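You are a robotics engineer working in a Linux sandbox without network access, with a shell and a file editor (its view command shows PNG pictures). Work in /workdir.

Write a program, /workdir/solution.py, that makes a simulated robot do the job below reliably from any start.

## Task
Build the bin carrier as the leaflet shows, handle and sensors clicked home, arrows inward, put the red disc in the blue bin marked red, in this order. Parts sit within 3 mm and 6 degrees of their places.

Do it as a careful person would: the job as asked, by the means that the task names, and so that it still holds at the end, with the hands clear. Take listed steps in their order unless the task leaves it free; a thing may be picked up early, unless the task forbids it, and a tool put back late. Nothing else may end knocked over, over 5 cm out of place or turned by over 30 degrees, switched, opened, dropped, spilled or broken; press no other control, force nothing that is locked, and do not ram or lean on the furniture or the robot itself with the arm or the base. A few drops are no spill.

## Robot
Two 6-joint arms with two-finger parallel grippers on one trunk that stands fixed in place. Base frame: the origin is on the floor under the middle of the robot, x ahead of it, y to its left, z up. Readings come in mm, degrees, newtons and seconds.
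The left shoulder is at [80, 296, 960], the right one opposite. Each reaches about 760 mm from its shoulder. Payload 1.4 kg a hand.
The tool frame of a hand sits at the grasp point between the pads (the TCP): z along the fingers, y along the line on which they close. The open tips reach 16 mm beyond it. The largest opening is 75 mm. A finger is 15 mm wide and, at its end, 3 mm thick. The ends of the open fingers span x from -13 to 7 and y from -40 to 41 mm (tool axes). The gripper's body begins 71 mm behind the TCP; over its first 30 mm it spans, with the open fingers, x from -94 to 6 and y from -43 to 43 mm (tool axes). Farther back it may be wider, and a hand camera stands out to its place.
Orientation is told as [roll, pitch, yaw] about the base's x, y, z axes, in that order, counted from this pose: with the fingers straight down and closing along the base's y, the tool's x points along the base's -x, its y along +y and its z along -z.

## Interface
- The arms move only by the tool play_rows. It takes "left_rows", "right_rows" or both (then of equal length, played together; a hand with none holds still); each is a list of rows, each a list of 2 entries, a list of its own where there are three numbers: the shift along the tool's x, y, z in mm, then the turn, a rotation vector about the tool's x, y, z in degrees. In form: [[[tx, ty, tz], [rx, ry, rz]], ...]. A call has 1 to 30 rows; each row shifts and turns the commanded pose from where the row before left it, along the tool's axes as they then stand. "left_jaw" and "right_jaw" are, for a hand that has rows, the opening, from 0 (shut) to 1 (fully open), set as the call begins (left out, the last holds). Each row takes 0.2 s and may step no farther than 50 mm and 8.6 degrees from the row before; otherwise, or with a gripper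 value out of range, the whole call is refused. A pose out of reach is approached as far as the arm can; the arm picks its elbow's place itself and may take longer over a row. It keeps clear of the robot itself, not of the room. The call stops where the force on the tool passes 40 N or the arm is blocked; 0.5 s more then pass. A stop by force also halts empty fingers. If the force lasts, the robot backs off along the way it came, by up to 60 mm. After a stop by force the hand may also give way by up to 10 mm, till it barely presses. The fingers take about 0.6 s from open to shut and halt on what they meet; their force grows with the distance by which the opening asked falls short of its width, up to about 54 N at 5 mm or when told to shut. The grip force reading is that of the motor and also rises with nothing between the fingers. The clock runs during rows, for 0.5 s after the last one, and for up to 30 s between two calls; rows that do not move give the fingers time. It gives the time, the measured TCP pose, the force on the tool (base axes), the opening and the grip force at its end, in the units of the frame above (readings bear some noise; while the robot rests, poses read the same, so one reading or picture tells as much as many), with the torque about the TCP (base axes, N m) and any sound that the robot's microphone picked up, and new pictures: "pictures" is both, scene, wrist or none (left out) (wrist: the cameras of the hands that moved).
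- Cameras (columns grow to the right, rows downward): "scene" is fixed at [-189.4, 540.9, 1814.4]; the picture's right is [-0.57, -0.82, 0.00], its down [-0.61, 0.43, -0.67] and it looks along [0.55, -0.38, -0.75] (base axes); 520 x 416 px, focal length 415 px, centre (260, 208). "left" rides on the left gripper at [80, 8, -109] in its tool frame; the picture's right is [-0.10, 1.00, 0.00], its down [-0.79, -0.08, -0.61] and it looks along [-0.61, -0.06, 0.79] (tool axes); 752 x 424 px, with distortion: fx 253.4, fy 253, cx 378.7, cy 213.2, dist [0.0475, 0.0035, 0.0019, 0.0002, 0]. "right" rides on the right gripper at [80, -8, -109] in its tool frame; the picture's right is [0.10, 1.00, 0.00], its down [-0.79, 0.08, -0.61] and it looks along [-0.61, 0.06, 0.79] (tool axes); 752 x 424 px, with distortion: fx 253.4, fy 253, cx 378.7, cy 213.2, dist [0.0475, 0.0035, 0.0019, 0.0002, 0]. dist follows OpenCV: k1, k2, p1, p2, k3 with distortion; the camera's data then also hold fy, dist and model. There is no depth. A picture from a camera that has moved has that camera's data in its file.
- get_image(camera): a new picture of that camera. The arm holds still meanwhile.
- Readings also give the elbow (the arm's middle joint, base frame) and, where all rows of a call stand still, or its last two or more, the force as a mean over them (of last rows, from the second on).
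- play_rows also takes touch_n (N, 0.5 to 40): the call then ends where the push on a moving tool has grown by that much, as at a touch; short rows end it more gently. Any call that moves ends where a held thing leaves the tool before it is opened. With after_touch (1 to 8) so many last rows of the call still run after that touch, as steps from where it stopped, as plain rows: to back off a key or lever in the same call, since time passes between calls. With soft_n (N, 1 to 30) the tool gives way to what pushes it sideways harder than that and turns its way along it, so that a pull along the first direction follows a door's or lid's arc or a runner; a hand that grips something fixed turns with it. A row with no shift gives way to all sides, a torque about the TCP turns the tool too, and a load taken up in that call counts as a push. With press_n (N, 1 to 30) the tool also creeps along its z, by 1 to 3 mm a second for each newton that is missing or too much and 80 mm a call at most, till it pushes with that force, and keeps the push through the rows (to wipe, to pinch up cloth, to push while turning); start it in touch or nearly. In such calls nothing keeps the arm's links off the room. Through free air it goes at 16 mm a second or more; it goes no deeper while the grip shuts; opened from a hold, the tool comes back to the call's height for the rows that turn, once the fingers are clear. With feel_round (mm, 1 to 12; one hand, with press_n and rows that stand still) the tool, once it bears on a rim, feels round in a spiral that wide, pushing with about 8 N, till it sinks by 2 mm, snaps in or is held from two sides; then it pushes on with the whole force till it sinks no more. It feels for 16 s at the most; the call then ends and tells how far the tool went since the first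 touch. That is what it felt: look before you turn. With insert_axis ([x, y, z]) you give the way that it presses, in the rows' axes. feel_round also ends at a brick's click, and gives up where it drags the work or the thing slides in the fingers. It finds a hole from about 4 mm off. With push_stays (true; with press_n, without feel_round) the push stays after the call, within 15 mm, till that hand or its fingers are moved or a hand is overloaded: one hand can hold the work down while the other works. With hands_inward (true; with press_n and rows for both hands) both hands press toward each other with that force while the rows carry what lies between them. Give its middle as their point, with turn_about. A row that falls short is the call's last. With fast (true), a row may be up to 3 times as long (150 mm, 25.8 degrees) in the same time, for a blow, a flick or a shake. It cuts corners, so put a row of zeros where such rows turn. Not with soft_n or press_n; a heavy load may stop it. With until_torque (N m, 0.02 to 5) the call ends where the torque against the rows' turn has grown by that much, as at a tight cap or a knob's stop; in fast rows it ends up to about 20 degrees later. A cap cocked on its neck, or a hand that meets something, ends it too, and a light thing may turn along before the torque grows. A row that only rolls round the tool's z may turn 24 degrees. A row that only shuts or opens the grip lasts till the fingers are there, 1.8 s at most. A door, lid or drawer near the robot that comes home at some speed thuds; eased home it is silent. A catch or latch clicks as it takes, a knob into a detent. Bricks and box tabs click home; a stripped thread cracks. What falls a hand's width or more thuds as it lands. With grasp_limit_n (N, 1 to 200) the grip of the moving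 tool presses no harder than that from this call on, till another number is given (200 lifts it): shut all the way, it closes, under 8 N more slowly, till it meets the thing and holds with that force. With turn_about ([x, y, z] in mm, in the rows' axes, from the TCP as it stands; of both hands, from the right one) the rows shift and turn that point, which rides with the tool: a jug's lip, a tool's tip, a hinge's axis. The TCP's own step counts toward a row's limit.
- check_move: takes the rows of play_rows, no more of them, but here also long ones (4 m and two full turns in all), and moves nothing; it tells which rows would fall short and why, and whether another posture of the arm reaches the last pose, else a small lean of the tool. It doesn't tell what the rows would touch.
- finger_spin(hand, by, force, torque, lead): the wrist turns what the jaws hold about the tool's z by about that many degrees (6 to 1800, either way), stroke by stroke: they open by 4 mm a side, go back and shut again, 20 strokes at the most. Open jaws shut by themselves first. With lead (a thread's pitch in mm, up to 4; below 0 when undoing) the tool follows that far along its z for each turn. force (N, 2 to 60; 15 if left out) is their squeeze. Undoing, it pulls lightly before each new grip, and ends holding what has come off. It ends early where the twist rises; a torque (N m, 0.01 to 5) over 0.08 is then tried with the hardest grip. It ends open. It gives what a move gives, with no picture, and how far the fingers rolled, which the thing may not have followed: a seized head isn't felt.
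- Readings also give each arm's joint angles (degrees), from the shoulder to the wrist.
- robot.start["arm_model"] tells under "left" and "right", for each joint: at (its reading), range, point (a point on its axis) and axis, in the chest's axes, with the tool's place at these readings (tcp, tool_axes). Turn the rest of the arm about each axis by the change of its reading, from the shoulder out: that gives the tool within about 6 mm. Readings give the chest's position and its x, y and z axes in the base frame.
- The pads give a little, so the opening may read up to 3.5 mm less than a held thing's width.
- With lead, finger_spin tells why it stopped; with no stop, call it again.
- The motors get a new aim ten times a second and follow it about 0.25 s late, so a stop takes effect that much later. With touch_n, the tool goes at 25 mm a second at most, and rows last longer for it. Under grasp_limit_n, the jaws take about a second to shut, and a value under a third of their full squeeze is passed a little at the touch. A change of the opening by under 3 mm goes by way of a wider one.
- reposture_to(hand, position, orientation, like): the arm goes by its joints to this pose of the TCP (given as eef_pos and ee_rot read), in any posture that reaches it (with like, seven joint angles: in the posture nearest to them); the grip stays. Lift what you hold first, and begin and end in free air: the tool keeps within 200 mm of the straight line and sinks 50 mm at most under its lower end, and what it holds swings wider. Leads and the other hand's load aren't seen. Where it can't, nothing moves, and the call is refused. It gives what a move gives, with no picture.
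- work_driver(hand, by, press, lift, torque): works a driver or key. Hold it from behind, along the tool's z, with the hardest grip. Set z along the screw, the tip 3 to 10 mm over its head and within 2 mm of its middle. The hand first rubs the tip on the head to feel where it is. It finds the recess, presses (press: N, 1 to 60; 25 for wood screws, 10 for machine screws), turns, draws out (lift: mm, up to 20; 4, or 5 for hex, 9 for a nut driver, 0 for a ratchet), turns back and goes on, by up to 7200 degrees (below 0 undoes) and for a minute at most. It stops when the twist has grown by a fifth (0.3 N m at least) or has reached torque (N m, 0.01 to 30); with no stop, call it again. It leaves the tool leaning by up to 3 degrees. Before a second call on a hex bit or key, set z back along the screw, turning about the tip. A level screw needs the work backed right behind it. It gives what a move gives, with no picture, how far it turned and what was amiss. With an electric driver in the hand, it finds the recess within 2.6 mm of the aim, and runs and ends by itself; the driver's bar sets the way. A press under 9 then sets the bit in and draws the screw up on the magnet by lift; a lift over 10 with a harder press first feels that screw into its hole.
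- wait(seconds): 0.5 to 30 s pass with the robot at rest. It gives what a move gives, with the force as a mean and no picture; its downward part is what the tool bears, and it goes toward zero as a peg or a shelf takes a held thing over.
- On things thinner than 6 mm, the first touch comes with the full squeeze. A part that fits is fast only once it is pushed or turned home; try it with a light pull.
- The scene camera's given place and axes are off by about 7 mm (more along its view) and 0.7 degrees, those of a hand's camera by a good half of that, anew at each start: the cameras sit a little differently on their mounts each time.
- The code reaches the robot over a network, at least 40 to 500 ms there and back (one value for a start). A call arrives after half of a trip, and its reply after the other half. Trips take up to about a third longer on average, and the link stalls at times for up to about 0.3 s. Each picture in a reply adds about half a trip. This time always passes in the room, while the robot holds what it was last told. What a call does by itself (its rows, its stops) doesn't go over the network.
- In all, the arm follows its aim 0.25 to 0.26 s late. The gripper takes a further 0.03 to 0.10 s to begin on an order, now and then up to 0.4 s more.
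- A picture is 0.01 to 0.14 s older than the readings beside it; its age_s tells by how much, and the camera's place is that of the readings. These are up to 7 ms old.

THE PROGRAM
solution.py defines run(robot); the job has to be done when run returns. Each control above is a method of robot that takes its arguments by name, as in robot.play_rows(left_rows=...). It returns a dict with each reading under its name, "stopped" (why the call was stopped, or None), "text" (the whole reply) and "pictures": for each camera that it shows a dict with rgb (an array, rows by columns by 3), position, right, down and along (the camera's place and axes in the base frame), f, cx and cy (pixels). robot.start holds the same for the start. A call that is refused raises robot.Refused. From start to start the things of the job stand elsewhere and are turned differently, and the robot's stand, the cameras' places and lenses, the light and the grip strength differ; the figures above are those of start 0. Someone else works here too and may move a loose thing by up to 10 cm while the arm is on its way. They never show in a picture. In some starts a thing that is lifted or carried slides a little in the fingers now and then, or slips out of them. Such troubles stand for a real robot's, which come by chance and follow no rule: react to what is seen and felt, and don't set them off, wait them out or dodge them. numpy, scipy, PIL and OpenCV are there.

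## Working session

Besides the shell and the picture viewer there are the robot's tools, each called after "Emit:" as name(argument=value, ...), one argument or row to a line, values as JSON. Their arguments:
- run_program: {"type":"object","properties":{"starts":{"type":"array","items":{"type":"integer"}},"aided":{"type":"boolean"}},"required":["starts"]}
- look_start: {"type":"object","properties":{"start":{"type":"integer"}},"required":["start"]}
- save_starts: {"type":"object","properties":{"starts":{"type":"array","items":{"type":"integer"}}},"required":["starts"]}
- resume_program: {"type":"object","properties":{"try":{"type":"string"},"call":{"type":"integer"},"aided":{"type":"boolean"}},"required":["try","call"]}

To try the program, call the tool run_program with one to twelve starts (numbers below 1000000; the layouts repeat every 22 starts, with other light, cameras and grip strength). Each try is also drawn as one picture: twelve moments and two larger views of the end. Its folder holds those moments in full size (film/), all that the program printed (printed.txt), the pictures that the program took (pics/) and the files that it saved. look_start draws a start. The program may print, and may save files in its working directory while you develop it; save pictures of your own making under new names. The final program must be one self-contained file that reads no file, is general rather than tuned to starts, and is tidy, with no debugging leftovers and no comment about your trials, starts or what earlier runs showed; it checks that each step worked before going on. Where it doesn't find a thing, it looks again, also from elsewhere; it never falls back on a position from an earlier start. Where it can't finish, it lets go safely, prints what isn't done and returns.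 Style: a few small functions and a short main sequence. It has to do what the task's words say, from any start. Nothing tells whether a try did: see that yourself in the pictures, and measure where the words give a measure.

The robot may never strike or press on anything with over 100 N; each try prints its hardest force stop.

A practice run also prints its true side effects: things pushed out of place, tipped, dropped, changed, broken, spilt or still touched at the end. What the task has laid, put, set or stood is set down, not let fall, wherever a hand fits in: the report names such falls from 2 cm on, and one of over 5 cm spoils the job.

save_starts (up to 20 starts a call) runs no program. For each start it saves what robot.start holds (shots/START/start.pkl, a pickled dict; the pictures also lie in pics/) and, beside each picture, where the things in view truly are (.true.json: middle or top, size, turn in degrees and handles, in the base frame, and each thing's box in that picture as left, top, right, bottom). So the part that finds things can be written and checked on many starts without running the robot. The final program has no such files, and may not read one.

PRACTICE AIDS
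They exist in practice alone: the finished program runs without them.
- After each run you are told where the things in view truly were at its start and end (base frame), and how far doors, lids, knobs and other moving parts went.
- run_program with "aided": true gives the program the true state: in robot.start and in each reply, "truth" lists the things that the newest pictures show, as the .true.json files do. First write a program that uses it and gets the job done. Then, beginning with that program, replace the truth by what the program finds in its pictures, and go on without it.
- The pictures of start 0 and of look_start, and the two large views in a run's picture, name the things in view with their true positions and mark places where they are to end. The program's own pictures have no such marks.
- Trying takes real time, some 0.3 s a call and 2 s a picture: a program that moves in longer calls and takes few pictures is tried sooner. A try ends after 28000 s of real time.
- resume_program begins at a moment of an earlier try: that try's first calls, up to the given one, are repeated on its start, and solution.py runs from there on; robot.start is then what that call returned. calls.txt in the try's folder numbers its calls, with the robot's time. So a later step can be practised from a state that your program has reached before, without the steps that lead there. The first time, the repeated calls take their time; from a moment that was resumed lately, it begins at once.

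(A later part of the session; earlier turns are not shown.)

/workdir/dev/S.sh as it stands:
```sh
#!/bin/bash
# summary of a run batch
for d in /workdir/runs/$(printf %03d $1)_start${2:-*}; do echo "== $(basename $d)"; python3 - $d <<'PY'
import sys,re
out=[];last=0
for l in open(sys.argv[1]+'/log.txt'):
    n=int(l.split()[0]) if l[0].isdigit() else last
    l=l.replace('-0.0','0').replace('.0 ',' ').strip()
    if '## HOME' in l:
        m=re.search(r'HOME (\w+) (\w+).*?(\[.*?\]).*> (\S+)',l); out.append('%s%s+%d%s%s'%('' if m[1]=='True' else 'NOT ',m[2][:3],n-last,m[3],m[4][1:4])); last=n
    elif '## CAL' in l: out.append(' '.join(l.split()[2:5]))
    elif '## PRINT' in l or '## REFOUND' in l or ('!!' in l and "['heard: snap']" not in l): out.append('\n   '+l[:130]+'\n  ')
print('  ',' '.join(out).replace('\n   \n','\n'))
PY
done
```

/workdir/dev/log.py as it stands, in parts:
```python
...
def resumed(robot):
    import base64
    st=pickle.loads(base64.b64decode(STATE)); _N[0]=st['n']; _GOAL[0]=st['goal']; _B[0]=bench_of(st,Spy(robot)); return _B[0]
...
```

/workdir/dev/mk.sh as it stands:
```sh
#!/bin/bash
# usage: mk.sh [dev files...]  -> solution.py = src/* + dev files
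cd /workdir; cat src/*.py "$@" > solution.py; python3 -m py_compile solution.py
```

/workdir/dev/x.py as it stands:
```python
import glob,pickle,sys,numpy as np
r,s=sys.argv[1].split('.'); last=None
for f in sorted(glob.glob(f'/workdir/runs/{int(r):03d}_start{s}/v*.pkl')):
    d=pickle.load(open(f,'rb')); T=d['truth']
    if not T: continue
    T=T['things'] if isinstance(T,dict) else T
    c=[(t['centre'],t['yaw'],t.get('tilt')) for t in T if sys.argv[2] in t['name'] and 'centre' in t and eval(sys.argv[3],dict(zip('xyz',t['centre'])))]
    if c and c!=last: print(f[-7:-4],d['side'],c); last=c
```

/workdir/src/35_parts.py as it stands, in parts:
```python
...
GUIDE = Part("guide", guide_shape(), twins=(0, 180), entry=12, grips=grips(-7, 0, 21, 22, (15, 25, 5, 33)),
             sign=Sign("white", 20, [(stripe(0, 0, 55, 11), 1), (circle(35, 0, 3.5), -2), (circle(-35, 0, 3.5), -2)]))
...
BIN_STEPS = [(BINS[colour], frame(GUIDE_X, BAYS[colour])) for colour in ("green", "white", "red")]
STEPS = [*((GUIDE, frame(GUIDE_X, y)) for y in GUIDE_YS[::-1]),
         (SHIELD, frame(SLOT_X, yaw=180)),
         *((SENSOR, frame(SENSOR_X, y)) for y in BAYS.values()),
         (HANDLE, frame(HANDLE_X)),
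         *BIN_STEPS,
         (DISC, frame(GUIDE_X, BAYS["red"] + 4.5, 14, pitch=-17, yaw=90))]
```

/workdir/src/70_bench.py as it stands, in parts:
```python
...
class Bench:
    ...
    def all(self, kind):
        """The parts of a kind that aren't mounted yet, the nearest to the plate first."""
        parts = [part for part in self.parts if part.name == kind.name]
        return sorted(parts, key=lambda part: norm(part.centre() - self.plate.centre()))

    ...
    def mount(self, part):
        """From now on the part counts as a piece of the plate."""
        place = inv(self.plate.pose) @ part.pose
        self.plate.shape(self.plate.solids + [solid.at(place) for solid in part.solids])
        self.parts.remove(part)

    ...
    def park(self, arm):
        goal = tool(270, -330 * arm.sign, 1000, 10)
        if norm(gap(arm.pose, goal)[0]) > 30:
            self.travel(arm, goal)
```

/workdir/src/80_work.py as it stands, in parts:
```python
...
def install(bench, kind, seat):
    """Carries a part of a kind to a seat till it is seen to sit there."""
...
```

```bash
cd /workdir && cat dev/state.sh dev/state.py; ls -t dev/e*.py | head -2 | xargs tail -n 20; python3 dev/x.py 21.27 'carrier bin' '250<y<370' | head; dev/S.sh 21 27; grep -n 'PLAN' runs/021_start27/log.txt | cut -c1-100
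```

```text
#!/bin/bash
# state.sh run call -> dev/state.py
python3 -c "
import pickle,base64
d=pickle.load(open('/workdir/runs/$1/v%03d.pkl'%$2,'rb'))
open('/workdir/dev/state.py','w').write('STATE=%r\n'%base64.b64encode(pickle.dumps(d['after'])).decode())"
STATE='gASVBTkAAAAAAAB9lCiMBGFybXOUXZQofZQojARzaWRllIwFcmlnaHSUjARzaWdulEsBjAZlcnJvcnOUjBZudW1weS5fY29yZS5tdWx0aWFycmF5lIwMX3JlY29uc3RydWN0lJOUjAVudW1weZSMB25kYXJyYXmUk5RLAIWUQwFilIeUUpQoSwFLCYWUaAuMBWR0eXBllJOUjAJmOJSJiIeUUpQoSwOMATyUTk5OSv////9K/////0sAdJRiiUNI6Io0uIh0tL/Yi+jERquiP+qEJ7lrCaw/6IogI1dKA0CGA/xAQV7yP4j6fV0AKca/tq35eV1izT9w1ZSIjK/vP5Snpf16MOa/lHSUYowFbG9jYWyUaApoDUsAhZRoD4eUUpQoSwFLAksDhpRoF4lDMEDknj23ZxPA4P2frvVQD8AAZBOWSYUFwEdJoPoWOOi/e6a80XOPzr+QFeHAH2TpP5R0lGKMBGhlbGSUSwSMBGdyaXCUaApoDUsAhZRoD4eUUpQoSwFLBEsEhpRoF4lDgB9nIt1Itu2/nqm8Fw8pgL8zR6AbecLXP0CD8HyXeRXAT46E14pOb7+uzUFBYf/vP/NNuVG384c/AKzFvmKUvD+fX7FQhsPXv/FgfQB4VYM/VwDDtfS17b/Abq0tsNo0QAAAAAAAAAAAAAAAAAAAAAAAAAAAAAAAAAAAAAAAAPA/lHSUYowFaGVhcmSUjACUjARyZWFklGgKaA1LAIWUaA+HlFKUKEsBSwRLBIaUaBeJQ4DqZp+oTS7uv4DF85Yk+AM/QJnx4GZF1T9mZmZmZk50QLxh1x+OmYc/6hlB+xr77z/O4vgzEq+gP83MzMzMjFpAoFecwyBC1b9elei/Q7KhP2yVt8qwKe6/AAAAAAAcjEAAAAAAAAAAAAAAAAAAAAAAAAAAAAAAAAAAAAAAAADwP5R0lGKMBXdpZHRolEdAPWZmZmZmZowDYWltlGgKaA1LAIWUaA+HlFKUKEsBSwRLBIaUaBeJQ4Bov6xP8ijuv3e9YRIetmy/jEq/jmhj1T9+fH52fVV0QOoc+v9NB4M/VUHy5iH67z/GIuBpKsiiP0SIJinSXVtA704r1Zdh1b/UPYgvrUqjP3ucY0smI+6/0/FjCP8SjEAAAAAAAAAAAAAAAAAAAAAAAAAAAAAAAAAAAAAAAADwP5R0lGKMBW1vdW50lGgKaA1LAIWUaA+HlFKUKEsBSwRLBIaUaBeJQ4AGLlS9gq64PwrG4vUsL+m/UW44UuR/47/aYo6uEk1TQLvLBXjV2e8/fOLiqkmnsz/CD/3rZN2tP/xscqpa9SbAMXwfgXOwTD9z13JbtJbjvyVQQgzGTek/me6XnxkQW8AAAAAAAAAAAAAAAAAAAAAAAAAAAAAAAAAAAAAAAADwP5R0lGJ1fZQoaASMBGxlZnSUaAZK/////2gHaApoDUsAhZRoD4eUUpQoSwFLCYWUaBeJQ0gF+C1UEg2yvyF0P9gMtrA/LouL6V9noz830pjYCkr1P07vHUXMTte/CiECkHoB3T+cF67ZWmLNv6xhgIKOr++/oIbQuktWwr+UdJRiaBxoCmgNSwCFlGgPh5RSlChLAUsCSwOGlGgXiUMwwArf4bxLEcDAXJ7gk6vgPwDmKZNfQgvAlUl9HDrY4D9RpH/94A3rPzUHwO0ThIE/lHSUYmgjTmgkaApoDUsAhZRoD4eUUpQoSwFLBEsEhpRoF4lDgAAAAAAAAKi8AAAAAAAA8D8AAAAAAACAvAAAAAAAAAAAVupcERbq7j8AAAAAAACoPJBKLV5ch9A/OELx/a7pT8CQSi1eXIfQPwAAAAAAAAAAVepcERbq7r+ITLm1d5xQQAAAAAAAAAAAAAAAAAAAAAAAAAAAAAAAAAAAAAAAAPA/lHSUYmgraCxoLWgKaA1LAIWUaA+HlFKUKEsBSwRLBIaUaBeJQ4DYs+OOgU/vv2v6ehI7coU/GTQuPIdkyj+amZmZmZFxQIEVf3g9/IQ/UPoGA43/7z+SIT8qb7Bhv5qZmZmZqXRAD9ZJFOZkyr8AAAAAAAAQPFdWOxPyT++/zczMzMx0j0AAAAAAAAAAAAAAAAAAAAAAAAAAAAAAAAAAAAAAAADwP5R0lGJoN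EdALWZmZmZmZmg1aApoDUsAhZRoD4eUUpQoSwFLBEsEhpRoF4lDgAsqaA9BRu+/wzonNNRwgD/wktU0UhXLPzikuPNggnFAJNAzxgAAgT/60S6Ut//vP7m+iqKDXzo/cH1HtmTGdEB0Qx7Q+RTLv6Y9VRYinGE/mYYIB4ZG77/cZrvHbGCPQAAAAAAAAAAAAAAAAAAAAAAAAAAAAAAAAAAAAAAAAPA/lHSUYmg8aApoDUsAhZRoD4eUUpQoSwFLBEsEhpRoF4lDgHHZH1x2sLm/JJ7jDOst6b+qpPQIT3zjv7IoQdIIalRAhcWgR3LW7z/lXP2P5Gu1vxf49DMQlqy/rIRZSdQ9I0AMCh7xXcJ8vzTiKjfnkOO/tuQoYQJS6T9zJqLkjsNawAAAAAAAAAAAAAAAAAAAAAAAAAAAAAAAAAAAAAAAAPA/lHSUYnVljAVwYXJ0c5RdlCh9lCiMBG5hbWWUjAVwbGF0ZZSMBHBvc2WUaApoDUsAhZRoD4eUUpQoSwFLBEsEhpRoF4lDgDbqMPAy/+8/pZwuKdOijL8Dp/eZSnwrPzZkJqd5r3hApCACKpCijD+We/fWLf/vP1yYueebK2I/VAPlr995NMAk+sxcPYwvvyLay14BJWK/8VmMy/r/7z8NdSqRN/GKQAAAAAAAAAAAAAAAAAAAAAAAAAAAAAAAAAAAAAAAAPA/lHSUYowDb3dulH2UKIwFZG91YnSUKEsCSwJHP9MzMzMzMzNHP6mZmZmZmZpHP6mZmZmZmZpHP/gAAAAAAAB0lIwFbGV2ZWyUR0CK8AAAAAAAdYwFZXh0cmGUXZQoaApoDUsAhZRoD4eUUpQoSwFLGEsDhpRoF4lCQAIAADDvnKHyDUbAIBZc2Hl1ZkAgj7EbPiDPvznnWsf9DUbARR62XGh1ZkBGI9OBv8EzQHZ/vrdpZUXAI9Q2g6IPZkARV24EoyrPv393fN10ZUXASdyQB5EPZkC2qQG4qsEzQEI4ysowzkPA9KPHT2rlZUA3GVYRei3Pv0swiPA7zkPAGqwh1FjlZUAx2ucJpcEzQLYe6hc/DUbAz3bI1XkVaEDASE2kyPLOv78WqD1KDUbA9H4iWmgVaEDS68FsGsIzQPoLKkpeZEXAWMX6EEh7aEDwBzOZ7ObOvwME6G9pZEXAfc1UlTZ7aEBUINgkMsIzQOo5dPUAzUPARFtrS2qlaECBydPki+DOv/MxMhsMzUPAamPFz1ilaEDR3kDmPsIzQJsjJoYGeVBA94pFDf5zZkBA9xQHGOPOv5YnR/MAeVBAHZOfkexzZkB1XPzNOcIzQD0aRh+WJFBAbjwT0i8OZkAQOC8S9O7OvzgeZ4yQJFBAlERtVh4OZkD0J+YVIsIzQGpi1unOsU5Agqailw3kZUB/do7GVPXOv2FqGMTDsU5AqK78G/zjZUB3aX1UFcIzQNiL/0pgeVBApuuxCv4TaEDgsLCPorXOv9SPILhaeVBAzPMLj+wTaEACJeu4lMIzQPtTENYbJVBAoy3XX9V5aEDv6POmPavOv/ZXMUMWJVBAyTUx5MN5aECSnryCqcIzQMJgLL/+sk5A0l1Gkw2kaEDJJgyaZqjOv7lobpnzsk5A+GWgF/yjaEAWbtYwr8IzQJR0lGIojAVzdGVlbJRLBoiJaIJ0lIaUaApoDUsAhZRoD4eUUpQoSwFLGEsDhpRoF4lCQAIAADnnWsf9DUbARR62XGh1ZkBGI9OBv8EzQFNMfc79DUbADbSFUWh1ZkAhr55OjM4zQH93fN10ZUXASdyQB5EPZkC2qQG4qsEzQJncnuR0ZUXAEHJg/JAPZkCRNc2Ed84zQEswiPA7zkPAGqwh1FjlZUAx2ucJpcEzQGWVqvc7zkPA4UHxyFjlZUANZrPWcc4zQL8WqD1KDUbA9H4iWmgVaEDS68FsGsIzQNl7ykRKDUbAvBTyTmgVaECud405584zQAME6G9pZEXAfc1UlTZ7aEBUINgkMsIzQB1pCndpZEXARWMkijZ7aEAvrKPx/s4zQPMxMhsMzUPAamPFz1ilaEDR3kDmPsIzQA2XVCIMzUPAMfmUxFilaECsagyzC88zQJYnR/MAeVBAHZOfkexzZkB1XPzNOcIzQAr1te8AeVBA5ShvhuxzZkBR6MeaBs8zQDgeZ4yQJFBAlERtVh4OZkD0J+YVIsIzQKzr1YiQJFBAXNo8Sx4OZkDPs7Hi7s4zQGFqGMTDsU5AqK78G/zjZUB3aX1UFcIzQEcF9rzDsU5AcETMEPzjZUBS9Ugh4s4zQNSPILhaeVBAzPMLj+wTaEACJeu4lMIzQEZdj7RaeVBAlInbg+wTaEDdsLaFYc8zQPZXMUMWJVBAyTUx5MN5aECSnryCqcIzQGoloD8WJVBAkMsA2cN5a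EBtKohPds8zQLlobpnzsk5A+GWgF/yjaEAWbtYwr8IzQJ8DTJLzsk5Av/tvDPyjaEDy+aH9e88zQJR0lGIojAV3aGl0ZZRLA4mJaIJ0lIaUaApoDUsAhZRoD4eUUpQoSwFLGEsDhpRoF4lCQAIAAPrR/Fp7zjTASkP16BdFZ0DRyu3eBsIzQC2cQWl7zjTAEtnE3RdFZ0CsVrmr084zQKQWkU18PzXAnLY1POZ5Z0B7UjjrEcIzQNjg1Vt8PzXAY0wFMeZ5Z0BW3gO43s4zQOK1vc6SdDbASc+XY5GgZ0CDvwAGGcIzQBaAAt2SdDbAEGVnWJGgZ0BeS8zS5c4zQIoidvzsGjjA4XS35ryuZ0ATq+9HGsIzQL7sugrtGjjAqQqH27yuZ0DuNrsU584zQIqfnZZfwTnAlNhnyJygZ0BGEsJaFcIzQL5p4qRfwTnAXG43vZygZ0Aino0n4s4zQIjHwdG49jrA3ApH+Pl5Z0AtdmaQC8IzQLyRBuC49jrAo6AW7fl5Z0AIAjJd2M4zQE6lvOoUaDvA4VWVsi5FZ0BYcHCI/8EzQIJvAfkUaDvAqetkpy5FZ0A0/DtVzM4zQKRgKPgT9zrAkOJUX2AQZ0Cv6CV89MEzQNgqbQYU9zrAV3gkVGAQZ0CKdPFIwc4zQGbB+3b9wTnA48nyN7XpZkCne11h7cEzQJqLQIX9wTnAql/CLLXpZkCCBykuus4zQL5UQ0mjGzjASiTTtInbZkAWkG4f7MEzQPIeiFejGzjAEbqiqYnbZkDyGzrsuM4zQL7XG68wdTbAl8Ai06npZkDjKJwM8cEzQPKhYL0wdTbAX1byx6npZkC+tGfZvc4zQMCv93PXPzXAUI5Do0wQZ0D8xPfW+sEzQPR5PILXPzXAFyQTmEwQZ0DYUMOjx84zQJR0lGIojAVibGFja5RHP/zMzMzMzM2JiWiCdJSGlGgKaA1LAIWUaA+HlFKUKEsBSxhLA4aUaBeJQkACAAAVi0QewphIQDC8LDkmRGdA79dNslTCM0D7JSIXwphIQPhR/C0mRGdAy2MZfyHPM0DAaPqkQWBIQIIvbYz0eGdAmV+Yvl/CM0CmA9idQWBIQErFPIH0eGdAdOtjiyzPM0AhGWRktsVHQC9Iz7Ofn2dAocxg2WbCM0AHtEFdtsVHQPfdnqifn2dAfFgspjPPM0DN4odNifJGQMjt7jbLrWdAMbhPG2jCM0CzfWVGifJGQJCDvivLrWdADUQb6DTPM0BNJHQAUB9GQHpRnxirn2dAZR8iLmPCM0Azv1H5Tx9GQELnbg2rn2dAQKvt+i/PM0BOEOJio4RFQMKDfkgIeWdAS4PGY1nCM0A0q79bo4RFQIoZTj0IeWdAJw+SMCbPM0BroWRW9UtFQMfOzAI9RGdAd33QW03CM0BSPEJP9UtFQI9knPc8RGdAUgmcKBrPM0DAw67PdYRFQHZbjK9uD2dAzfWFT0LCM0CmXozIdYRFQD7xW6RuD2dAqIFRHA/PM0BfE0UQAR9GQMlCKojD6GZAxYi9NDvCM0BFriIJAR9GQJHY+XzD6GZAoBSJAQjPM0CzSSEnLvJGQDCdCgWY2mZANZ3O8jnCM0CZ5P4fLvJGQPgy2vmX2mZAECmavwbPM0AzCDV0Z8VHQH05WiO46GZAATb83z7CM0AZoxJtZ8VHQEXPKRi46GZA3cHHrAvPM0AyHMcRFGBIQDYHe/NaD2dAG9JXqkjCM0AYt6QKFGBIQP6cSuhaD2dA9l0jdxXPM0CUdJRiKGiURz/8zMzMzMzNiYlognSUhpRoCmgNSwCFlGgPh5RSlChLAUsYSwOGlGgXiUJAAgAATcWeO+0NRsCCivKAM6hLQBvh3zPK89O/V4D0tYYNRsA0Abby4adLQJZKfNAwsDNAG1LSnI5kRcCKAJfYLhFKQGZ/5SOq/dO/JQ0oFyhkRcA8d1pK3RBKQB00vFAJsDNA1EBRRv3MQ8BU297bI2lJQLb4M56ACNS/3vumwJbMQ8AFUqJN0mhJQDj60vbdrzNAT0sEBKMQRsAA3bt3GRRRQJpveuQ62dO/WQZafjwQRsBZmJ2w8BNRQFzguQ2bsDNAGbPTBphoRcBgMycj4t9RQLxSnlMa1tO/I24pgTFoRcC57ghcud9RQNBQ/Y+nsDNAFIZfXpPRQ8AUR9ZykTRSQD8R1xeO29O/HkG12CzRQ8BtAriraDRSQNZt7MCRsDNA+O2j+AZ5UEBsTjILIr9LQGaA+ixcDdW/chB5Ozp5UEAexfV80L5LQBngl4jKqzNA3KELegElUECroVu0kCdKQESd1r18ENW/WMTgvDQlUEBdGB8mPydKQKZvVAa+qzNAtBajS/6yTkBEev0UMn5JQMHenfkIC9W/qltN0WSzTkD28MCG4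H1JQKBSZdXTqzNA9ipxFKx3UED1vtu8kB9RQOUOld3M8tS/ck1GV993UEBOer31Zx9RQN911cU0rDNAXvEKxfwiUEDxgwkRE+tRQJpwj+3s6NS/2BPgBzAjUEBKP+tJ6upRQFiMlUVcrDNAdNGUM2iuTkCMlmWPGD9SQEr3QHMW3tS/ahY/uc6uTkDlUUfI7z5SQD7Gfp+HrDNAlHSUYihogksGiIlognSUhpRoCmgNSwCFlGgPh5RSlChLAUsYSwOGlGgXiUJAAgAAV4D0tYYNRsA0Abby4adLQJZKfNAwsDNAkUZXdIYNRsDw7oO+4adLQATNRJ39vDNAJQ0oFyhkRcA8d1pK3RBKQB00vFAJsDNAX9OK1SdkRcD4ZCgW3RBKQIq2hB3WvDNA3vumwJbMQ8AFUqJN0mhJQDj60vbdrzNAGMIJf5bMQ8DCP3AZ0mhJQKV8m8OqvDNAWQZafjwQRsBZmJ2w8BNRQFzguQ2bsDNAk8y8PDwQRsA3j4SW8BNRQMpigtpnvTNAI24pgTFoRcC57ghcud9RQNBQ/Y+nsDNAXTSMPzFoRcCX5e9Bud9RQD3TxVx0vTNAHkG12CzRQ8BtAriraDRSQNZt7MCRsDNAWAcYlyzRQ8BL+Z6RaDRSQEPwtI1evTNAchB5Ozp5UEAexfV80L5LQBngl4jKqzNAVq1HXDp5UEDassNI0L5LQIZiYFWXuDNAWMTgvDQlUEBdGB8mPydKQKZvVAa+qzNAOmGv3TQlUEAZBu3xPidKQBPyHNOKuDNAqltN0WSzTkD28MCG4H1JQKBSZdXTqzNAcJXqEmWzTkCy3o5S4H1JQA3VLaKguDNAck1GV993UEBOer31Zx9RQN911cU0rDNAVOoUeN93UEAscaTbZx9RQEz4nZIBuTNA2BPgBzAjUEBKP+tJ6upRQFiMlUVcrDNAvLCuKDAjUEAoNtIv6upRQMYOXhIpuTNAahY/uc6uTkDlUUfI7z5SQD7Gfp+HrDNAMFDc+s6uTkDDSC6u7z5SQKtIR2xUuTNAlHSUYihoi0sDiYlognSUhpRoCmgNSwCFlGgPh5RSlChLAUsYSwOGlGgXiUJAAgAAuVi9cvjQNMB5RawmvexOQIkRBF53rzNALeWC7/fQNMA1M3ryvOxOQPaTzCpEvDNAaIh1DNdCNcAKOhCv2L9PQL7s1GCJrzNA3BQ7idZCNcDGJ9562L9PQCtvnS1WvDNAhk31vY94NsAQsn8NGi1QQN5k5p2frzNA+tm6Oo94NsDuqGbzGS1QQEvnrmpsvDNAnLTZLyUfOMDFrzKlOUlQQKx/xB+0rzNAEEGfrCQfOMCjphmLOUlQQBkCjeyAvDNACPumQFzFOcDiBKD+wSxQQEObvGfBrzNAfIdsvVvFOcDA+4bkwSxQQLAdhTSOvDNAcjLTGBP6OsCdEEKkp75PQN3ayebDrzNA5r6YlRL6OsBa/g9wp75PQEpdkrOQvDNAwLMgeJFqO8DCkC3rXOtOQFN+sPG6rzNANEDm9JBqO8B+fvu2XOtOQMAAeb6HvDNAEoRo3rL4OsAxnMliQRhOQB+j3+6orzNAhhAuW7L4OsDtiZcuQRhOQIwlqLt1vDNA9L7oLPrCOcAactr25X1NQP8qzrGSrzNAaEuuqfnCOcDXX6jC5X1NQGytln5fvDNA3FcEu2QcOMCwdnTHpkVNQDAQ8C9+rzNAUOTJN2QcOMBtZEKTpkVNQJ2SuPxKvDNAchE3qi12NsB2zJkUln5NQJr09+dwrzNA5p38Ji12NsAzumfglX5NQAd3wLQ9vDNACNoK0nZBNcCdxZdtchlOQP+06mhurzNAfGbQTnZBNcBZs2U5chlOQG03szU7vDNAlHSUYiholEc//MzMzMzMzYmJaIJ0lIaUaApoDUsAhZRoD4eUUpQoSwFLGEsDhpRoF4lCQAIAAGx0qLSAl0hADWUD81T7TkAiQqGkqqwzQDKuRfaAl0hAylLRvlT7TkCPxGlxd7kzQJVczGeRXkhAn1lne3DOT0BXHXKnvKwzQFuWaamRXkhAW0c1R3DOT0DEnzp0ibkzQAZ6DA+1w0dA2kGr82U0UEB3lYPk0qwzQMyzqVC1w0dAuTiS2WU0UEDkF0yxn7kzQHpGGlZq8EZAjz9ei4VQUEBFsGFm56wzQECAt5dq8EZAbjZFcYVQUECzMioztLkzQEWjs81OHUZArZTL5A00UEDcy1mu9KwzQAvdUA9PHUZAi4uyyg00UEBJTiJ7wbkzQJCHnWHzgkVAMjCZcD/NT0B2C2ct96wzQFbBOqPzgkVA7x1nPD/NT0DjjS/6w7kzQOjG9jG0SkVAV7CEt/T5TkDsrk047qwzQK4AlHO0SkVAE55Sg/T5TkBaMRYFu7kzQMDe0n6jg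0VAxbsgL9kmTkC403w13KwzQIYYcMCjg0VAgqnu+tgmTkAlVkUCqbkzQE/Bktd/HkZAr5Exw32MTUCYW2v4xawzQBX7LxmAHkZAbH//jn2MTUAF3jPFkrkzQNr0hJDK8UZARZbLkz5UTUDJQI12sawzQKAuItLK8UZAAoSZXz5UTUA2w1VDfrkzQBCY6xjmxEdAC+zw4C2NTUAzJZUupKwzQNbRiFrmxEdAx9m+rC2NTUCgp137cLkzQMWzAYVBX0hAMuXuOQooTkCZ5YevoawzQIvtnsZBX0hA7tK8BQooTkAGaFB8brkzQJR0lGIoaJRHP/zMzMzMzM2JiWiCdJSGlGgKaA1LAIWUaA+HlFKUKEsBSxhLA4aUaBeJQkACAAAn1O2bKVBGwEJUe7AfPlHA6uE2JYfW0r/9MTrtL1BGwA4z3PKbPlHAqABHy6W0M0CnXAANHadFwATiCRKzCVLABMo5+xTq0r99ukxeI6dFwNDAalQvClLAB/Xuk1e0M0C5K3ierQ9EwFieG6PhXVLArAKrW8Dx0r+PicTvsw9EwCN9fOVdXlLAJTBt5ji0M0CFqBH0j1FGwB6QY48//EvAHIlQ2cKF0r9bBl5FllFGwLVNJRQ4/UvAC5p23Oi1M0BXNjzRMqlFwEzc0CLQZErAf8CL58Zx0r8tlIgiOalFwOOZkqfIZUrALa09zDi2M0DPpj4MDBJEwBUnyJTDu0nAZGzWsxFp0r+lBItdEhJEwKzkiRm8vEnAfoIMoVu2M0CqJcWO6ldQQIQGwp8zOFHA5PZ7ZpTE0r/A9h5m51dQQFDlIuKvOFHAVOxBlu20M0CUbFr9uwNQQG1gC1brA1LAgb9AWJDY0r+oPbTUuANQQDk/bJhnBFLAMdl6pp20M0CfSbc1UXBOQAi7D51xWFLAnBP2i0Xh0r/J62rkSnBOQNSZcN/tWFLA4QOs0Xq0M0B8O7NiN1dQQKL08G1n8EvAFp6VGtBz0r+QDA06NFdQQDmysvJf8UvAt4VxpzC2M0C8fzwbsQJQQB7Z06pAWUrA/LWSREJg0r/QUJbyrQJQQLWWlS85WkrAV5HJ3n62M0CJzvDH8m1OQHdgsIjjsEnAVH0h5JZY0r+zcKR27G1OQA4ecg3csUnAOlZLjJ22M0CUdJRiKGiCSwaIiWiCdJSGlGgKaA1LAIWUaA+HlFKUKEsBSxhLA4aUaBeJQkACAAD9MTrtL1BGwA4z3PKbPlHAqABHy6W0M0AlREXxL1BGwHPXYkKcPlHAKloEmHLBM0B9ukxeI6dFwNDAalQvClLAB/Xuk1e0M0ClzFdiI6dFwDVl8aMvClLAik6sYCTBM0CPicTvsw9EwCN9fOVdXlLAJTBt5ji0M0C3m8/zsw9EwIkhAzVeXlLAp4kqswXBM0BbBl5FllFGwLVNJRQ4/UvAC5p23Oi1M0CDGGlJllFGwICWMrM4/UvAjvMzqbXCM0AtlIgiOalFwOOZkqfIZUrALa09zDi2M0BVppMmOalFwK7in0bJZUrAsAb7mAXDM0ClBItdEhJEwKzkiRm8vEnAfoIMoVu2M0DNFpZhEhJEwHctl7i8vEnAAdzJbSjDM0DA9h5m51dQQFDlIuKvOFHAVOxBlu20M0CsbRlk51dQQLWJqTGwOFHA10X/YrrBM0CoPbTUuANQQDk/bJhnBFLAMdl6pp20M0CUtK7SuANQQJ7j8udnBFLAtDI4c2rBM0DJ62rkSnBOQNSZcN/tWFLA4QOs0Xq0M0Ch2V/gSnBOQDo+9y7uWFLAZF1pnkfBM0CQDA06NFdQQDmysvJf8UvAt4VxpzC2M0B8gwc4NFdQQAT7v5Fg8UvAOt8udP3CM0DQUJbyrQJQQLWWlS85WkrAV5HJ3n62M0C8x5DwrQJQQIDfos45WkrA2uqGq0vDM0CzcKR27G1OQA4ecg3csUnAOlZLjJ22M0CLXply7G1OQNlmf6zcsUnAva8IWWrDM0CUdJRiKGiLSwOJiWiCdJSGlGgKaA1LAIWUaA+HlFKUKEsBSxhLA4aUaBeJQkACAACZ+h/w+VQ1wOgeRbq1Ok/A9lrfiFa1M0DoHjb4+VQ1wLNnUlm2Ok/AebScVSPCM0A8S85qg8Y1wGgUzLyOZ07AOR0zQH+1M0CMb+Ryg8Y1wDNd2VuPZ07AvHbwDEzCM0DmusPa/fs2wGhurRwUzU3AbaLdepy1M0A239ni/fs2wDO3ursUzU3A8PuaR2nCM0CAzxCXfKI4wKcYa1aqlE3AaHzlY6a1M0DQ8yaffKI4wHJhePWqlE3A6tWiMHPCM0B4BPmTykg6wJfecBNvzU3AHhF/U5q1M0DIKA+cykg6wGMnfrJvzU3AoWo8IGfCM0BwyJfVv307wFaTp0osaE7A1igzhXu1M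0DA7K3dv307wCHctOksaE7AWYLwUUjCM0C8jYpik+47wEb/y6drO0/AWDgiOlK1M0AMsqBqk+47wBJI2UZsO0/A25HfBh/CM0AcPdznCX07wOOEolJJB1DAFXbOgim1M0BsYfLvCX07wEkpKaJJB1DAmM+LT/bBM0BwzeZ3j0c6wOPXsaKGVFDA4fAjSAy1M0DA8fx/j0c6wEl8OPKGVFDAZErhFNnBM0DYuJm7EKE4wMQC04W7cFDA5hYcXwK1M0Ao3a/DEKE4wCqnWdW7cFDAaXDZK8/BM0Deg7G+wvo2wMwfUCdZVFDAMIKCbw61M0AuqMfGwvo2wDHE1nZZVFDAs9s/PNvBM0DovxJ9zcU1wGzFtIv6BlDAeGrOPS21M0A45CiFzcU1wNJpO9v6BlDA+8OLCvrBM0CUdJRiKGiURz/8zMzMzMzNiYlognSUhpRoCmgNSwCFlGgPh5RSlChLAUsYSwOGlGgXiUJAAgAAAi4lOIJVSEANGZ8wLDNPwAdOljiEtTNA2hsaNIJVSEDZYazPLDNPwIqnUwVRwjNAsgXOer0cSECNDiYzBWBOwEkQ6u+stTNAivPCdr0cSEBZVzPSBWBOwMxpp7x5wjNA3E3TQgCCR0COaAeTisVNwH6VlCrKtTNAtDvIPgCCR0BZsRQyi8VNwAHvUfeWwjNAkMOs5MCuRkDMEsXMII1NwHhvnBPUtTNAaLGh4MCuRkCXW9JrIY1NwPvIWeCgwjNAE6k45pnbRUC92MqJ5cVNwC4ENgPItTNA65Yt4pnbRUCIIdgo5sVNwLFd88+UwjNAGEdpRR9BRUB7jQHBomBOwOYb6jSptTNA8DReQR9BRUBH1g5go2BOwGl1pwF2wjNAcOTvfrUIRUBs+SUe4jNPwGgr2el/tTNASdLkerUIRUA3QjO94jNPwOuElrZMwjNAwgxHPHpBRUD2gc+NhANQwCZphTJXtTNAmvo7OHpBRUBcJlbdhANQwKnCQv8jwjNAl8RBdDfcRUD21N7dwVBQwPHj2vc5tTNAb7I2cDfcRUBceWUtwlBQwHQ9mMQGwjNA5E5o0navRkDX///A9mxQwPcJ0w4wtTNAvDxdznavRkA8pIYQ92xQwHpjkNv8wTNAYGnc0J2CR0DeHH1ilFBQwEB1OR88tTNAOFfRzJ2CR0BEwQOylFBQwMPO9usIwjNAXMurcRgdSEB/wuHGNQNQwIldhe1atTNANLmgbRgdSEDlZmgWNgNQwAu3QronwjNAlHSUYiholEc//MzMzMzMzYmJaIJ0lIaUaApoDUsAhZRoD4eUUpQoSwFLGEsDhpRoF4lCQAIAAGUIQ+0zTUbAr2mhJaQSaMAFfHsstzLZvyxsCVQbTUbA685ua+MSaMDBEgwKNZszQG7q425KpEXAhrGpeXF4aMD4cjf0p0fZvzVOqtUxpEXAwhZ3v7B4aMDlIu1G4ZozQCTuk4HpDETA6SN1h5GiaMDoDa1M8VHZv+tRWujQDETAJIlCzdCiaMB6TIshuJozQPXHbvkKTkbAzT4jK6RyZsCIBQ8AdeDYv7wrNWDyTUbACaTwcONyZsCbxL0SfpwzQLAbDcGKpUXARTdD8MsMZsBn+8QOIc3Yv3d/0ydypUXAgZwQNgsNZsDE7IJiy5wzQARGym5VDkTAugLHkJHiZcB2gPVjvMbYv8upkNU8DkTA9meU1tDiZcCvKi715JwzQHr9QM5lWVBAZajHOd0QaMB4imiXAnbZv5fL3RpyWVBAoA2VfxwRaMCHXmDcJ5ozQFgnELIlBVBA7a+ndLV2aMCZlLKIVonZv3T1rP4xBVBAKBV1uvR2aMBfNpuM2pkzQAR53REWc05AeOQj1O+gaMCKD4Izu4/Zvz0VF6suc05AtEnxGS+haMBz+O/5wJkzQLIdK0j6WFBAg31JP91wZsD7E/xqwCPZv8/rx5QGWVBAv+IWhRxxZsBhEBLlcJszQLeO+4iFBFBArDVB6w8LZsAIHUCjzw7Zv9RcmNWRBFBA55oOMU8LZsA9ADGoxJszQCQhpySqcU5AScN13e/gZcAYgspKhgTZv1294L3CcU5AhShDIy/hZcCp1pLN7ZszQJR0lGIoaIJLBoiJaIJ0lIaUaApoDUsAhZRoD4eUUpQoSwFLGEsDhpRoF4lCQAIAACxsCVQbTUbA685ua+MSaMDBEgwKNZszQNMyS0QbTUbA2Wbtk+MSaMBRtcjWAagzQDVOqtUxpEXAwhZ3v7B4aMDlIu1G4ZozQNwU7MUxpEXAsa7157B4aMB1xakTrqczQOtRWujQDETAJIlCzdCiaMB6TIshuJozQJIYnNjQDETAEyHB9dCiaMAK70fuhKczQLwrNWDyTUbACaTwcONyZsCbxL0SfpwzQGPydlDyTUbA+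DtvmeNyZsArZ3rfSqkzQHd/0ydypUXAgZwQNgsNZsDE7IJiy5wzQB5GFRhypUXAcDSPXgsNZsBUjz8vmKkzQMupkNU8DkTA9meU1tDiZcCvKi715JwzQHJw0sU8DkTA5P8S/9DiZcA/zerBsakzQJfL3RpyWVBAoA2VfxwRaMCHXmDcJ5ozQETovCJyWVBAj6UTqBwRaMAXAR2p9KYzQHT1rP4xBVBAKBV1uvR2aMBfNpuM2pkzQCESjAYyBVBAF63z4vR2aMDv2FdZp6YzQD0VF6suc05AtEnxGS+haMBz+O/5wJkzQJZO1bouc05Ao+FvQi+haMADm6zGjaYzQM/rx5QGWVBAv+IWhRxxZsBhEBLlcJszQHwIp5wGWVBArnqVrRxxZsDxss6xPagzQNRcmNWRBFBA55oOMU8LZsA9ADGoxJszQIB5d92RBFBA1jKNWU8LZsDNou10kagzQF294L3CcU5AhShDIy/hZcCp1pLN7ZszQLb2ns3CcU5AdMDBSy/hZcA5eU+auqgzQJR0lGIoaItLA4mJaIJ0lIaUaApoDUsAhZRoD4eUUpQoSwFLGEsDhpRoF4lCQAIAAFv9hxlBTjXAnmPfEYNCZ8ANtBKKoJszQKeKC/pATjXAjftdOoNCZ8CdVs9WbagzQLhVzTWmvzXALPjZGbgNZ8DEMRxiy5szQAbjUBamvzXAG5BYQrgNZ8BU1NgumKgzQOSdagkG9TbAYpwvHRbnZsAaAjPp7JszQDIr7ukF9TbAUTSuRRbnZsCqpO+1uagzQMwSzQx7mzjAhVJ3H/fYZsBkNIIj/JszQBqgUO16mzjAdOr1R/fYZsD01j7wyKgzQMRlH8/SQTrAdkP7wiPnZsCDR3389JszQBLzoq/SQTrAZdt56yPnZsAT6jnJwagzQFCCPLbidjvAC2VIvc8NZ8AU/MJe2ZszQJ4PwJbidjvA+vzG5c8NZ8Cknn8rpqgzQByN8aTa5zvAxrF2XZ5CZ8DdPqewsJszQGoadYXa5zvAtUn1hZ5CZ8Bt4WN9fagzQMA0rIh1djvAOB18VWl3Z8AmwZ3YhZszQA7CL2l1djvAJ7X6fWl3Z8C2Y1qlUqgzQJTsDrUVQTrAAnkmUgueZ8DQ8IZRZJszQOJ5kpUVQTrA8RClegueZ8Bgk0MeMagzQKx3rLGgmjjA4MLeTyqsZ8CHvjcXVZszQPoEMJKgmjjAzlpdeCqsZ8AXYfTjIagzQLQkWu9I9DbA7tFarP2dZ8Boqzw+XJszQAKy3c9I9DbA3WnZ1P2dZ8D4TfkKKagzQCgIPQg5vzXAWrANslF3Z8DW9vbbd5szQHaVwOg4vzXASEiM2lF3Z8BmmbOoRKgzQJR0lGIoaJRHP/zMzMzMzM2JiWiCdJSGlGgKaA1LAIWUaA+HlFKUKEsBSxhLA4aUaBeJQkACAAAAMv8n31hIQOP/DpNhQWfAReR2PvWaM0BZa70331hIQNKXjbthQWfA1YYzC8KnM0DShdyZLCBIQHGUCZuWDGfA/WGAFiCbM0Arv5qpLCBIQGAsiMOWDGfAjQQ94+ynM0C84Q2wfIVHQKc4X5705WbAUzKXnUGbM0AVG8y/fIVHQJbQ3cb05WbA49RTag6oM0BIp1wuQrJGQMrupqDV12bAnGTm11CbM0Ch4Bo+QrJGQLmGJcnV12bALAejpB2oM0DMfTNNFt9FQLvfKkQC5mbAu3fhsEmbM0Alt/FcFt9FQKp3qWwC5mbASxqefRaoM0CG76RZjkRFQFABeD6uDGfATSwnEy6bM0DfKGNpjkRFQD+Z9mauDGfA3c7j3/qnM0AeakpiEgxFQAtOpt58QWfAFm8LZQWbM0B4owhyEgxFQPrlJAd9QWfAphHIMdKnM0BOFm3wxERFQH25q9ZHdmfAXvEBjdqaM0CnTysAxURFQGxRKv9HdmfA7pO+WaenM0BkujvadN9FQEcVVtPpnGfACCHrBbmaM0C98/npdN9FQDat1PvpnGfAmMOn0oWnM0DY9Oxbr7JGQCVfDtEIq2fAv+6by6maM0AxLqtrr7JGQBP3jPkIq2fAT5FYmHanM0BUHhY924VHQDNuii3cnGfAoNug8rCaM0CtV9RM24VHQCIGCVbcnGfAMH5dv32nM0CarKQwYyBIQJ9MPTMwdmfADidbkMyaM0Dz5WJAYyBIQI3ku1swdmfAnskXXZmnM0CUdJRiKGiURz/8zMzMzMzNiYlognSUhpRoCmgNSwCFlGgPh5RSlChLAUsYSwOGlGgXiUJAAgAAn5dzM/duVkAyTo/aGCJlQMGb+BaorAZALlTSQfeuVUAfqMDFPSJlQDpAa1KsrQZAN1z30NtuVkBeXb/79wVlQLjDxbrn0eY/xRhW39uuVUBLt/DmHAZlQJ1Vk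Kj41eY/DS2POKVuVkDGtJ8DFcJkQM3QaDL/JcW/m+ntRqWuVUCzDtHuOcJkQDqJPnu7FcW/7p1GYPZvVkAs1BcKkiJlQPV8bDZlNVhAfVqlbvavVUAZLkn1tiJlQBkSSFhtNVhAvjYxguZvVkCe/4KjdgZlQERJgTErvVhATfOPkOavVUCLWbSOmwZlQGjeXFMzvVhAs6ANr7RvVkAM92HvlcJkQBJOc/Vs9VhAQV1svbSvVUD5UJPausJkQDbjThd19VhAWZ1GGkdOVkBV7xD4411lwDbMBp9pGgdA6FmlKEeOVUBold8Mv11lwK9wedptGwdAiQRc+FZOVkDHGnyRyEFlwEkJtfGohug/GMG6BleOVUDawEqmo0FlwC2bf9+5iug/lZp/y4hOVkA1Elvd5/1kwI3tajrI0by/I1fe2YiOVUBIuCnywv1kwGdeFsxAsby/qKMZR0ZPVkBbaYjIal1lwHnurELTOFhAN2B4VUaPVUBuD1fdRV1lwJ2DiGTbOFhAEd+VqWFPVkCHeLjpSUFlwM8n77OUwFhAn5v0t2GPVUCaHof+JEFlwPO8ytWcwFhAOw7+QZhPVkDvz5jxZv1kwL/n/YLL+FhAycpcUJiPVUACdmcGQv1kwON82aTT+FhAlHSUYihogksEiIlognSUhpRldX2UKGhsjAZzZW5zb3KUaG5oCmgNSwCFlGgPh5RSlChLAUsESwSGlGgXiUOAV6qdUbXk7z8ZiBvaDeG0PxYhtiO1Tyq//7AQBsbsekC7zS6eDeG0v53Yflu15O8/r6skOZQeFD8DxaJdH4J/wKPTAUlOCys/Vuc/gmiFD7+wDprz///vP9FINTf2vopAAAAAAAAAAAAAAAAAAAAAAAAAAAAAAAAAAAAAAAAA8D+UdJRiaHV9lGh3aHhzaHpdlHV9lChobGoIAQAAaG5oCmgNSwCFlGgPh5RSlChLAUsESwSGlGgXiUOA2b/55Tvp7z/i5/yLfRKzP23NnuZYWRK/EhJLLKYDeEDT83B0fRKzv5xM4eU76e8/uBlaF/NsFD8CKSxcVz1/wDrldr/a0RM//5v1JHYAE7/tGw79///vPxryAg39vopAAAAAAAAAAAAAAAAAAAAAAAAAAAAAAAAAAAAAAAAA8D+UdJRiaHV9lGh3aHhzaHpdlHV9lChobIwEZGlzY5RobmgKaA1LAIWUaA+HlFKUKEsBSwRLBIaUaBeJQ4B2phpB86ziPydjVK0r/Om/szadRtc8Mj/ZNgVdOrZ3QGDTq8Qr/Ok/ylNaGvOs4j9c2q9NWsczv/d+m2lcoYHAVBvzI0OrFT8YZnbrSFo6P9YJw9L//+8/5KwmuSq/i0AAAAAAAAAAAAAAAAAAAAAAAAAAAAAAAAAAAAAAAADwP5R0lGJodX2UKGh3aHhoeU14A3Voel2UdX2UKGhsaggBAABobmgKaA1LAIWUaA+HlFKUKEsBSwRLBIaUaBeJQ4Bfk0sAJfjvPz/5aDnlUm+/nmWE4r9Upj9CJ7cOjCh0QIdE9ecVGWI/s5uRhl767z+i2grsRfKiP7ALqJSmyFZA5a+tvV1jpr+kn24V/uCiv9bt55+W8u8/O9sO9BZOi0AAAAAAAAAAAAAAAAAAAAAAAAAAAAAAAAAAAAAAAADwP5R0lGJodX2UaHdoeHNoel2UdX2UKGhsjAZoYW5kbGWUaG5oCmgNSwCFlGgPh5RSlChLAUsESwSGlGgXiUOArhwXyMmjuD/bORhv99nvv1JZk9gFiSy/sWtGyEVKd0An7ZF299nvP+DkfD7Ko7g/UamqUe9sH7+KTU52l1uDwI5yFBzlYiI/Y39DvPLjKr8sZWvv///vP879UikXw4pAAAAAAAAAAAAAAAAAAAAAAAAAAAAAAAAAAAAAAAAA8D+UdJRiaHV9lGh3aHhzaHpdlHV9lChobIwHcmVkIGJpbpRobmgKaA1LAIWUaA+HlFKUKEsBSwRLBIaUaBeJQ4B6b1WRnP/vP6QLrhT+8IM/z6OcCnGrHz903D18qtB7QKP3QU4A8YO/TP4YkJz/7z/7BSXAJwIiP6OlLORNZYFAjOxva0dRH79R1mBoaCkiv1jRA/f//+8/KRZLCUS/ikAAAAAAAAAAAAAAAAAAAAAAAAAAAAAAAAAAAAAAAADwP5R0lGJodX2UaHdoeHNoel2UdX2UKGhsjAlncmVlbiBiaW6UaG5oCmgNSwCFlGgPh5RSlChLAUsESwSGlGgXiUOAURGVpcH/7z/qhgx7QJF/P5DnIPTyDTE/zftLTal2e0DB21GnE5F/v88jnkvB/+8/DFjXeEzdRL/G3OKBCVZxQO0vgeQlYDG/azcU/FDMRD+Dfv2A///vP4q4C3qKwopAAAAAAAAAAAAAAAAAAAAAA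AAAAAAAAAAAAAAAAAAA8D+UdJRiaHV9lGh3aHhzaHpdlHV9lChobIwJd2hpdGUgYmlulGhuaApoDUsAhZRoD4eUUpQoSwFLBEsEhpRoF4lDgAdeHQ4d/u8/uDaFCET4lT990SMg7ds9P8oqR7/coXtAxU04LU74lb+YvPUmHf7vP+3Ti/rslzU/p9OP5iIxekAqYi6+kGM9vzPa2T6nOja/WoQiq///7z8oZfoIFMSKQAAAAAAAAAAAAAAAAAAAAAAAAAAAAAAAAAAAAAAAAPA/lHSUYmh1fZRod2h4c2h6XZR1ZYwBbpRNCQGMBGdvYWyUaApoDUsAhZRoD4eUUpQoSwFLBEsEhpRoF4lDgAAAAAAAAPA/nMlRIdXZ+7tArnnZn87GO5iZmZmZmVDA3iq9BWQMQrwAAAAAAADwPwBCkoE+xPq7AAAAAAAAX0DMxryou4Lmu0jBL9EVqBU8AAAAAAAA8D8AAAAAAAAAAAAAAAAAAAAAAAAAAAAAAAAAAAAAAAAAAAAAAAAAAPA/lHSUYmh1fZR1Lg=='
==> dev/e.py <==
sub('80','''                pinch(bench, arm, bench.plate, Grip(hold, 6))
''','''                approach(bench, arm, bench.plate, Grip(hold, 6))
                pinch(arm, bench.plate, Grip(hold, 6))
''')
sub('80','''        return Move(0, bench.left, part, part.grips[0], part.pose, seat)
''','''        return plan_shield(bench, part, seat)
''')
sub('80','''def plan(bench, kind, seat):''','''def plan_shield(bench, shield, seat):
    """The shield's move to its seat; a bin that stands in the fingers' way is first put back in its row."""
    grip = shield.grips[0]
    hand = hand_body(grip.width + shield.opening).at(shield.pose @ grip.pose)
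    row = [shield.pose @ frame(-BIN_TO_SHIELD, BIN_PITCH * k) for k in (-1, 0, 1)]
    for part in bench.bins():
        if clearance([hand], [part]) < 5:
            spot = max(row, key=lambda pose: clearance([part.at(pose)], bench.resting(but=part)))
            return best_move(bench, part, part.pose, spot)
    return Move(0, bench.left, shield, grip, shield.pose, seat)


def plan(bench, kind, seat):''')

==> dev/ed.py <==
def sub(f,a,b,n=1):
    import glob
    f=glob.glob('/workdir/src/%s*'%f)[0] if '/' not in f else f
    s=open(f).read(); assert s.count(a)==n,(f,a,s.count(a)); open(f,'w').write(s.replace(a,b))
023 right [([425.0, 301.0, 895.0], -92.0, 0)]
038 left [([455.0, 305.0, 895.0], -93.0, 0)]
187 left [([418.0, 320.0, 900.0], -115.0, 4)]
194 left [([417.0, 320.0, 900.0], -115.0, 4)]
201 left [([416.0, 320.0, 900.0], -115.0, 4)]
363 left [([382.0, 312.0, 898.0], -107.0, 2)]
== 021_start27
   CAL 5.4 54 gui+104[-0.2 0.6 0.0].74 gui+23[-0.4 0.1 -0.1].69 gui+24[-0.1 0.2 -0.1].65 gui+23[-0.5 0 0].75 
   182 !! stopped in row 2 (left hand): the force on the tool passed its limit at 40 N (the readings are from after the stop); the co
   182 ## PRINT Trying again: stopped in row 2 (left hand): the force on the tool passed its limit at 40 N (the readings are from aft
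   187 ## REFOUND shield <549.8 554.6 856.2 0 0 -2.6> 0.43/93
   354 ## PRINT Trying again: the shield does not go in
   369 ## PRINT Trying again: not found: shield
   377 ## PRINT Trying again: not found: shield
   385 ## PRINT Trying again: not found: shield
   393 ## PRINT Trying again: not found: shield
   401 ## PRINT Trying again: not found: shield
   409 ## PRINT Trying again: not found: shield
   417 ## PRINT Trying again: not found: shield
   425 ## PRINT Trying again: not found: shield
   425 ## PRINT Stopped: the shield could not be put in its place. Not done: shield, sensor, sensor, sensor, handle, green bin, white
  
83:61 ## PLAN t=104 cpu=15 2.0 right guide [<-7.0 0.0 21.0 0.0 -15.0 0.0> 22] <404.2 -301.2 855.8 0.
103:80 ## PLAN t=134 cpu=19 3.0 left guide [<-7.0 0.0 21.0 0.0 -15.0 0.0> 22] <405.7 -20.0 862.0 -0.
129:104 ## PLAN t=174 cpu=25 3.0 right guide [<-7.0 0.0 21.0 0.0 -15.0 0.0> 22] <401.2 -354.1 855.7 
154:127 ## PLAN t=213 cpu=30 3.0 right guide [<-7.0 0.0 21.0 0.0 -15.0 0.0> 22] <401.9 -406.0 855.8 
180:151 ## PLAN t=253 cpu=36 3.0 right guide [<-7.0 0.0 21.0 0.0 -15.0 0.0> 22] <403.4 -456.8 856.0 
205:174 ## PLAN t=287 cpu=39 0 left shield [<0.0 -70.0 62.0 0.0 15.0 -90.0> 3] <554.0 434.2 855.2 -0
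222:187 ## PLAN t=312 cpu=41 0 left shield [<0.0 -70.0 62.0 0.0 15.0 -90.0> 3] <549.8 554.6 856.2 0.
```

```bash
cd /workdir && dev/state.sh 021_start27 174 && cat > dev/r.py <<'E'

def run(robot):
    bench=resumed(robot)
    bench.mount(bench.all(GUIDE)[0])
    for kind, seat in STEPS[4:] + BIN_STEPS: install(bench, kind, bench.plate.pose @ seat)
    for arm in bench.arms: bench.park(arm)
E
dev/mk.sh dev/log.py dev/state.py dev/r.py
```

```text
(no output)
```

Emit:
resume_program(
  try="021_start27",
  call=174,
  aided=true,
)

```text
start 27: the program ran to its end; ended at 804 s after 292 calls; force stops 0; side effects: none; picture: runs/023_start27/film.png
truly, at the start (base frame, mm): carrier plate middle [491.0, -26.0, 876.0], turned -90.0 degrees; bin guide middle [397.0, -301.0, 866.0], turned -89.0 degrees; bin guide middle [398.0, -353.0, 866.0], turned -89.0 degrees; bin guide middle [398.0, -405.0, 866.0], turned -89.0 degrees; bin guide middle [399.0, -457.0, 866.0], turned -89.0 degrees; splash shield middle [547.0, 434.0, 906.0], turned -92.0 degrees; carrier bin middle [434.0, 575.0, 895.0], turned -92.0 degrees; carrier bin middle [430.0, 438.0, 895.0], turned -92.0 degrees; carrier bin middle [425.0, 301.0, 895.0], turned -92.0 degrees; bin sensor middle [354.0, -514.0, 865.0], turned -89.0 degrees; bin sensor middle [400.0, -514.0, 865.0], turned -89.0 degrees; bin sensor middle [446.0, -513.0, 865.0], turned -89.0 degrees; pull handle middle [402.0, -634.0, 876.0], turned 1.0 degrees; red disc middle [401.0, -578.0, 890.0], turned 91.0 degrees; blue bin marked red top [442.0, 575.0, 859.0], turned -92.0 degrees; guide parts tray middle [399.0, -466.0, 869.0], turned -89.0 degrees
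truly, at the end (base frame, mm): carrier plate middle [391.0, -18.0, 876.0], turned -90.0 degrees; bin guide middle [400.0, 168.0, 872.0], turned -90.0 degrees; bin guide middle [400.0, 44.0, 872.0], turned -90.0 degrees; bin guide middle [401.0, -80.0, 872.0], turned -90.0 degrees; bin guide middle [402.0, -204.0, 872.0], turned -90.0 degrees; splash shield middle [479.0, -18.0, 912.0], turned 90.0 degrees; carrier bin middle [402.0, 106.0, 901.0], turned -89.0 degrees; carrier bin middle [403.0, -17.0, 901.0], turned -89.0 degrees; carrier bin middle [404.0, -142.0, 901.0], turned -89.0 degrees; bin sensor middle [324.0, -19.0, 871.0], turned -89.0 degrees; bin sensor middle [323.0, 105.0, 871.0], turned -89.0 degrees; bin sensor middle [324.0, -143.0, 871.0], turned -89.0 degrees; pull handle middle [300.0, -19.0, 882.0], turned 90.0 degrees; red disc middle [399.0, 107.0, 867.0], turned -159.0 degrees; blue bin marked red top [410.0, 106.0, 865.0], turned -89.0 degrees; guide parts tray middle [399.0, -466.0, 869.0], turned -89.0 degrees
Trying again: the green bin has been moved
```

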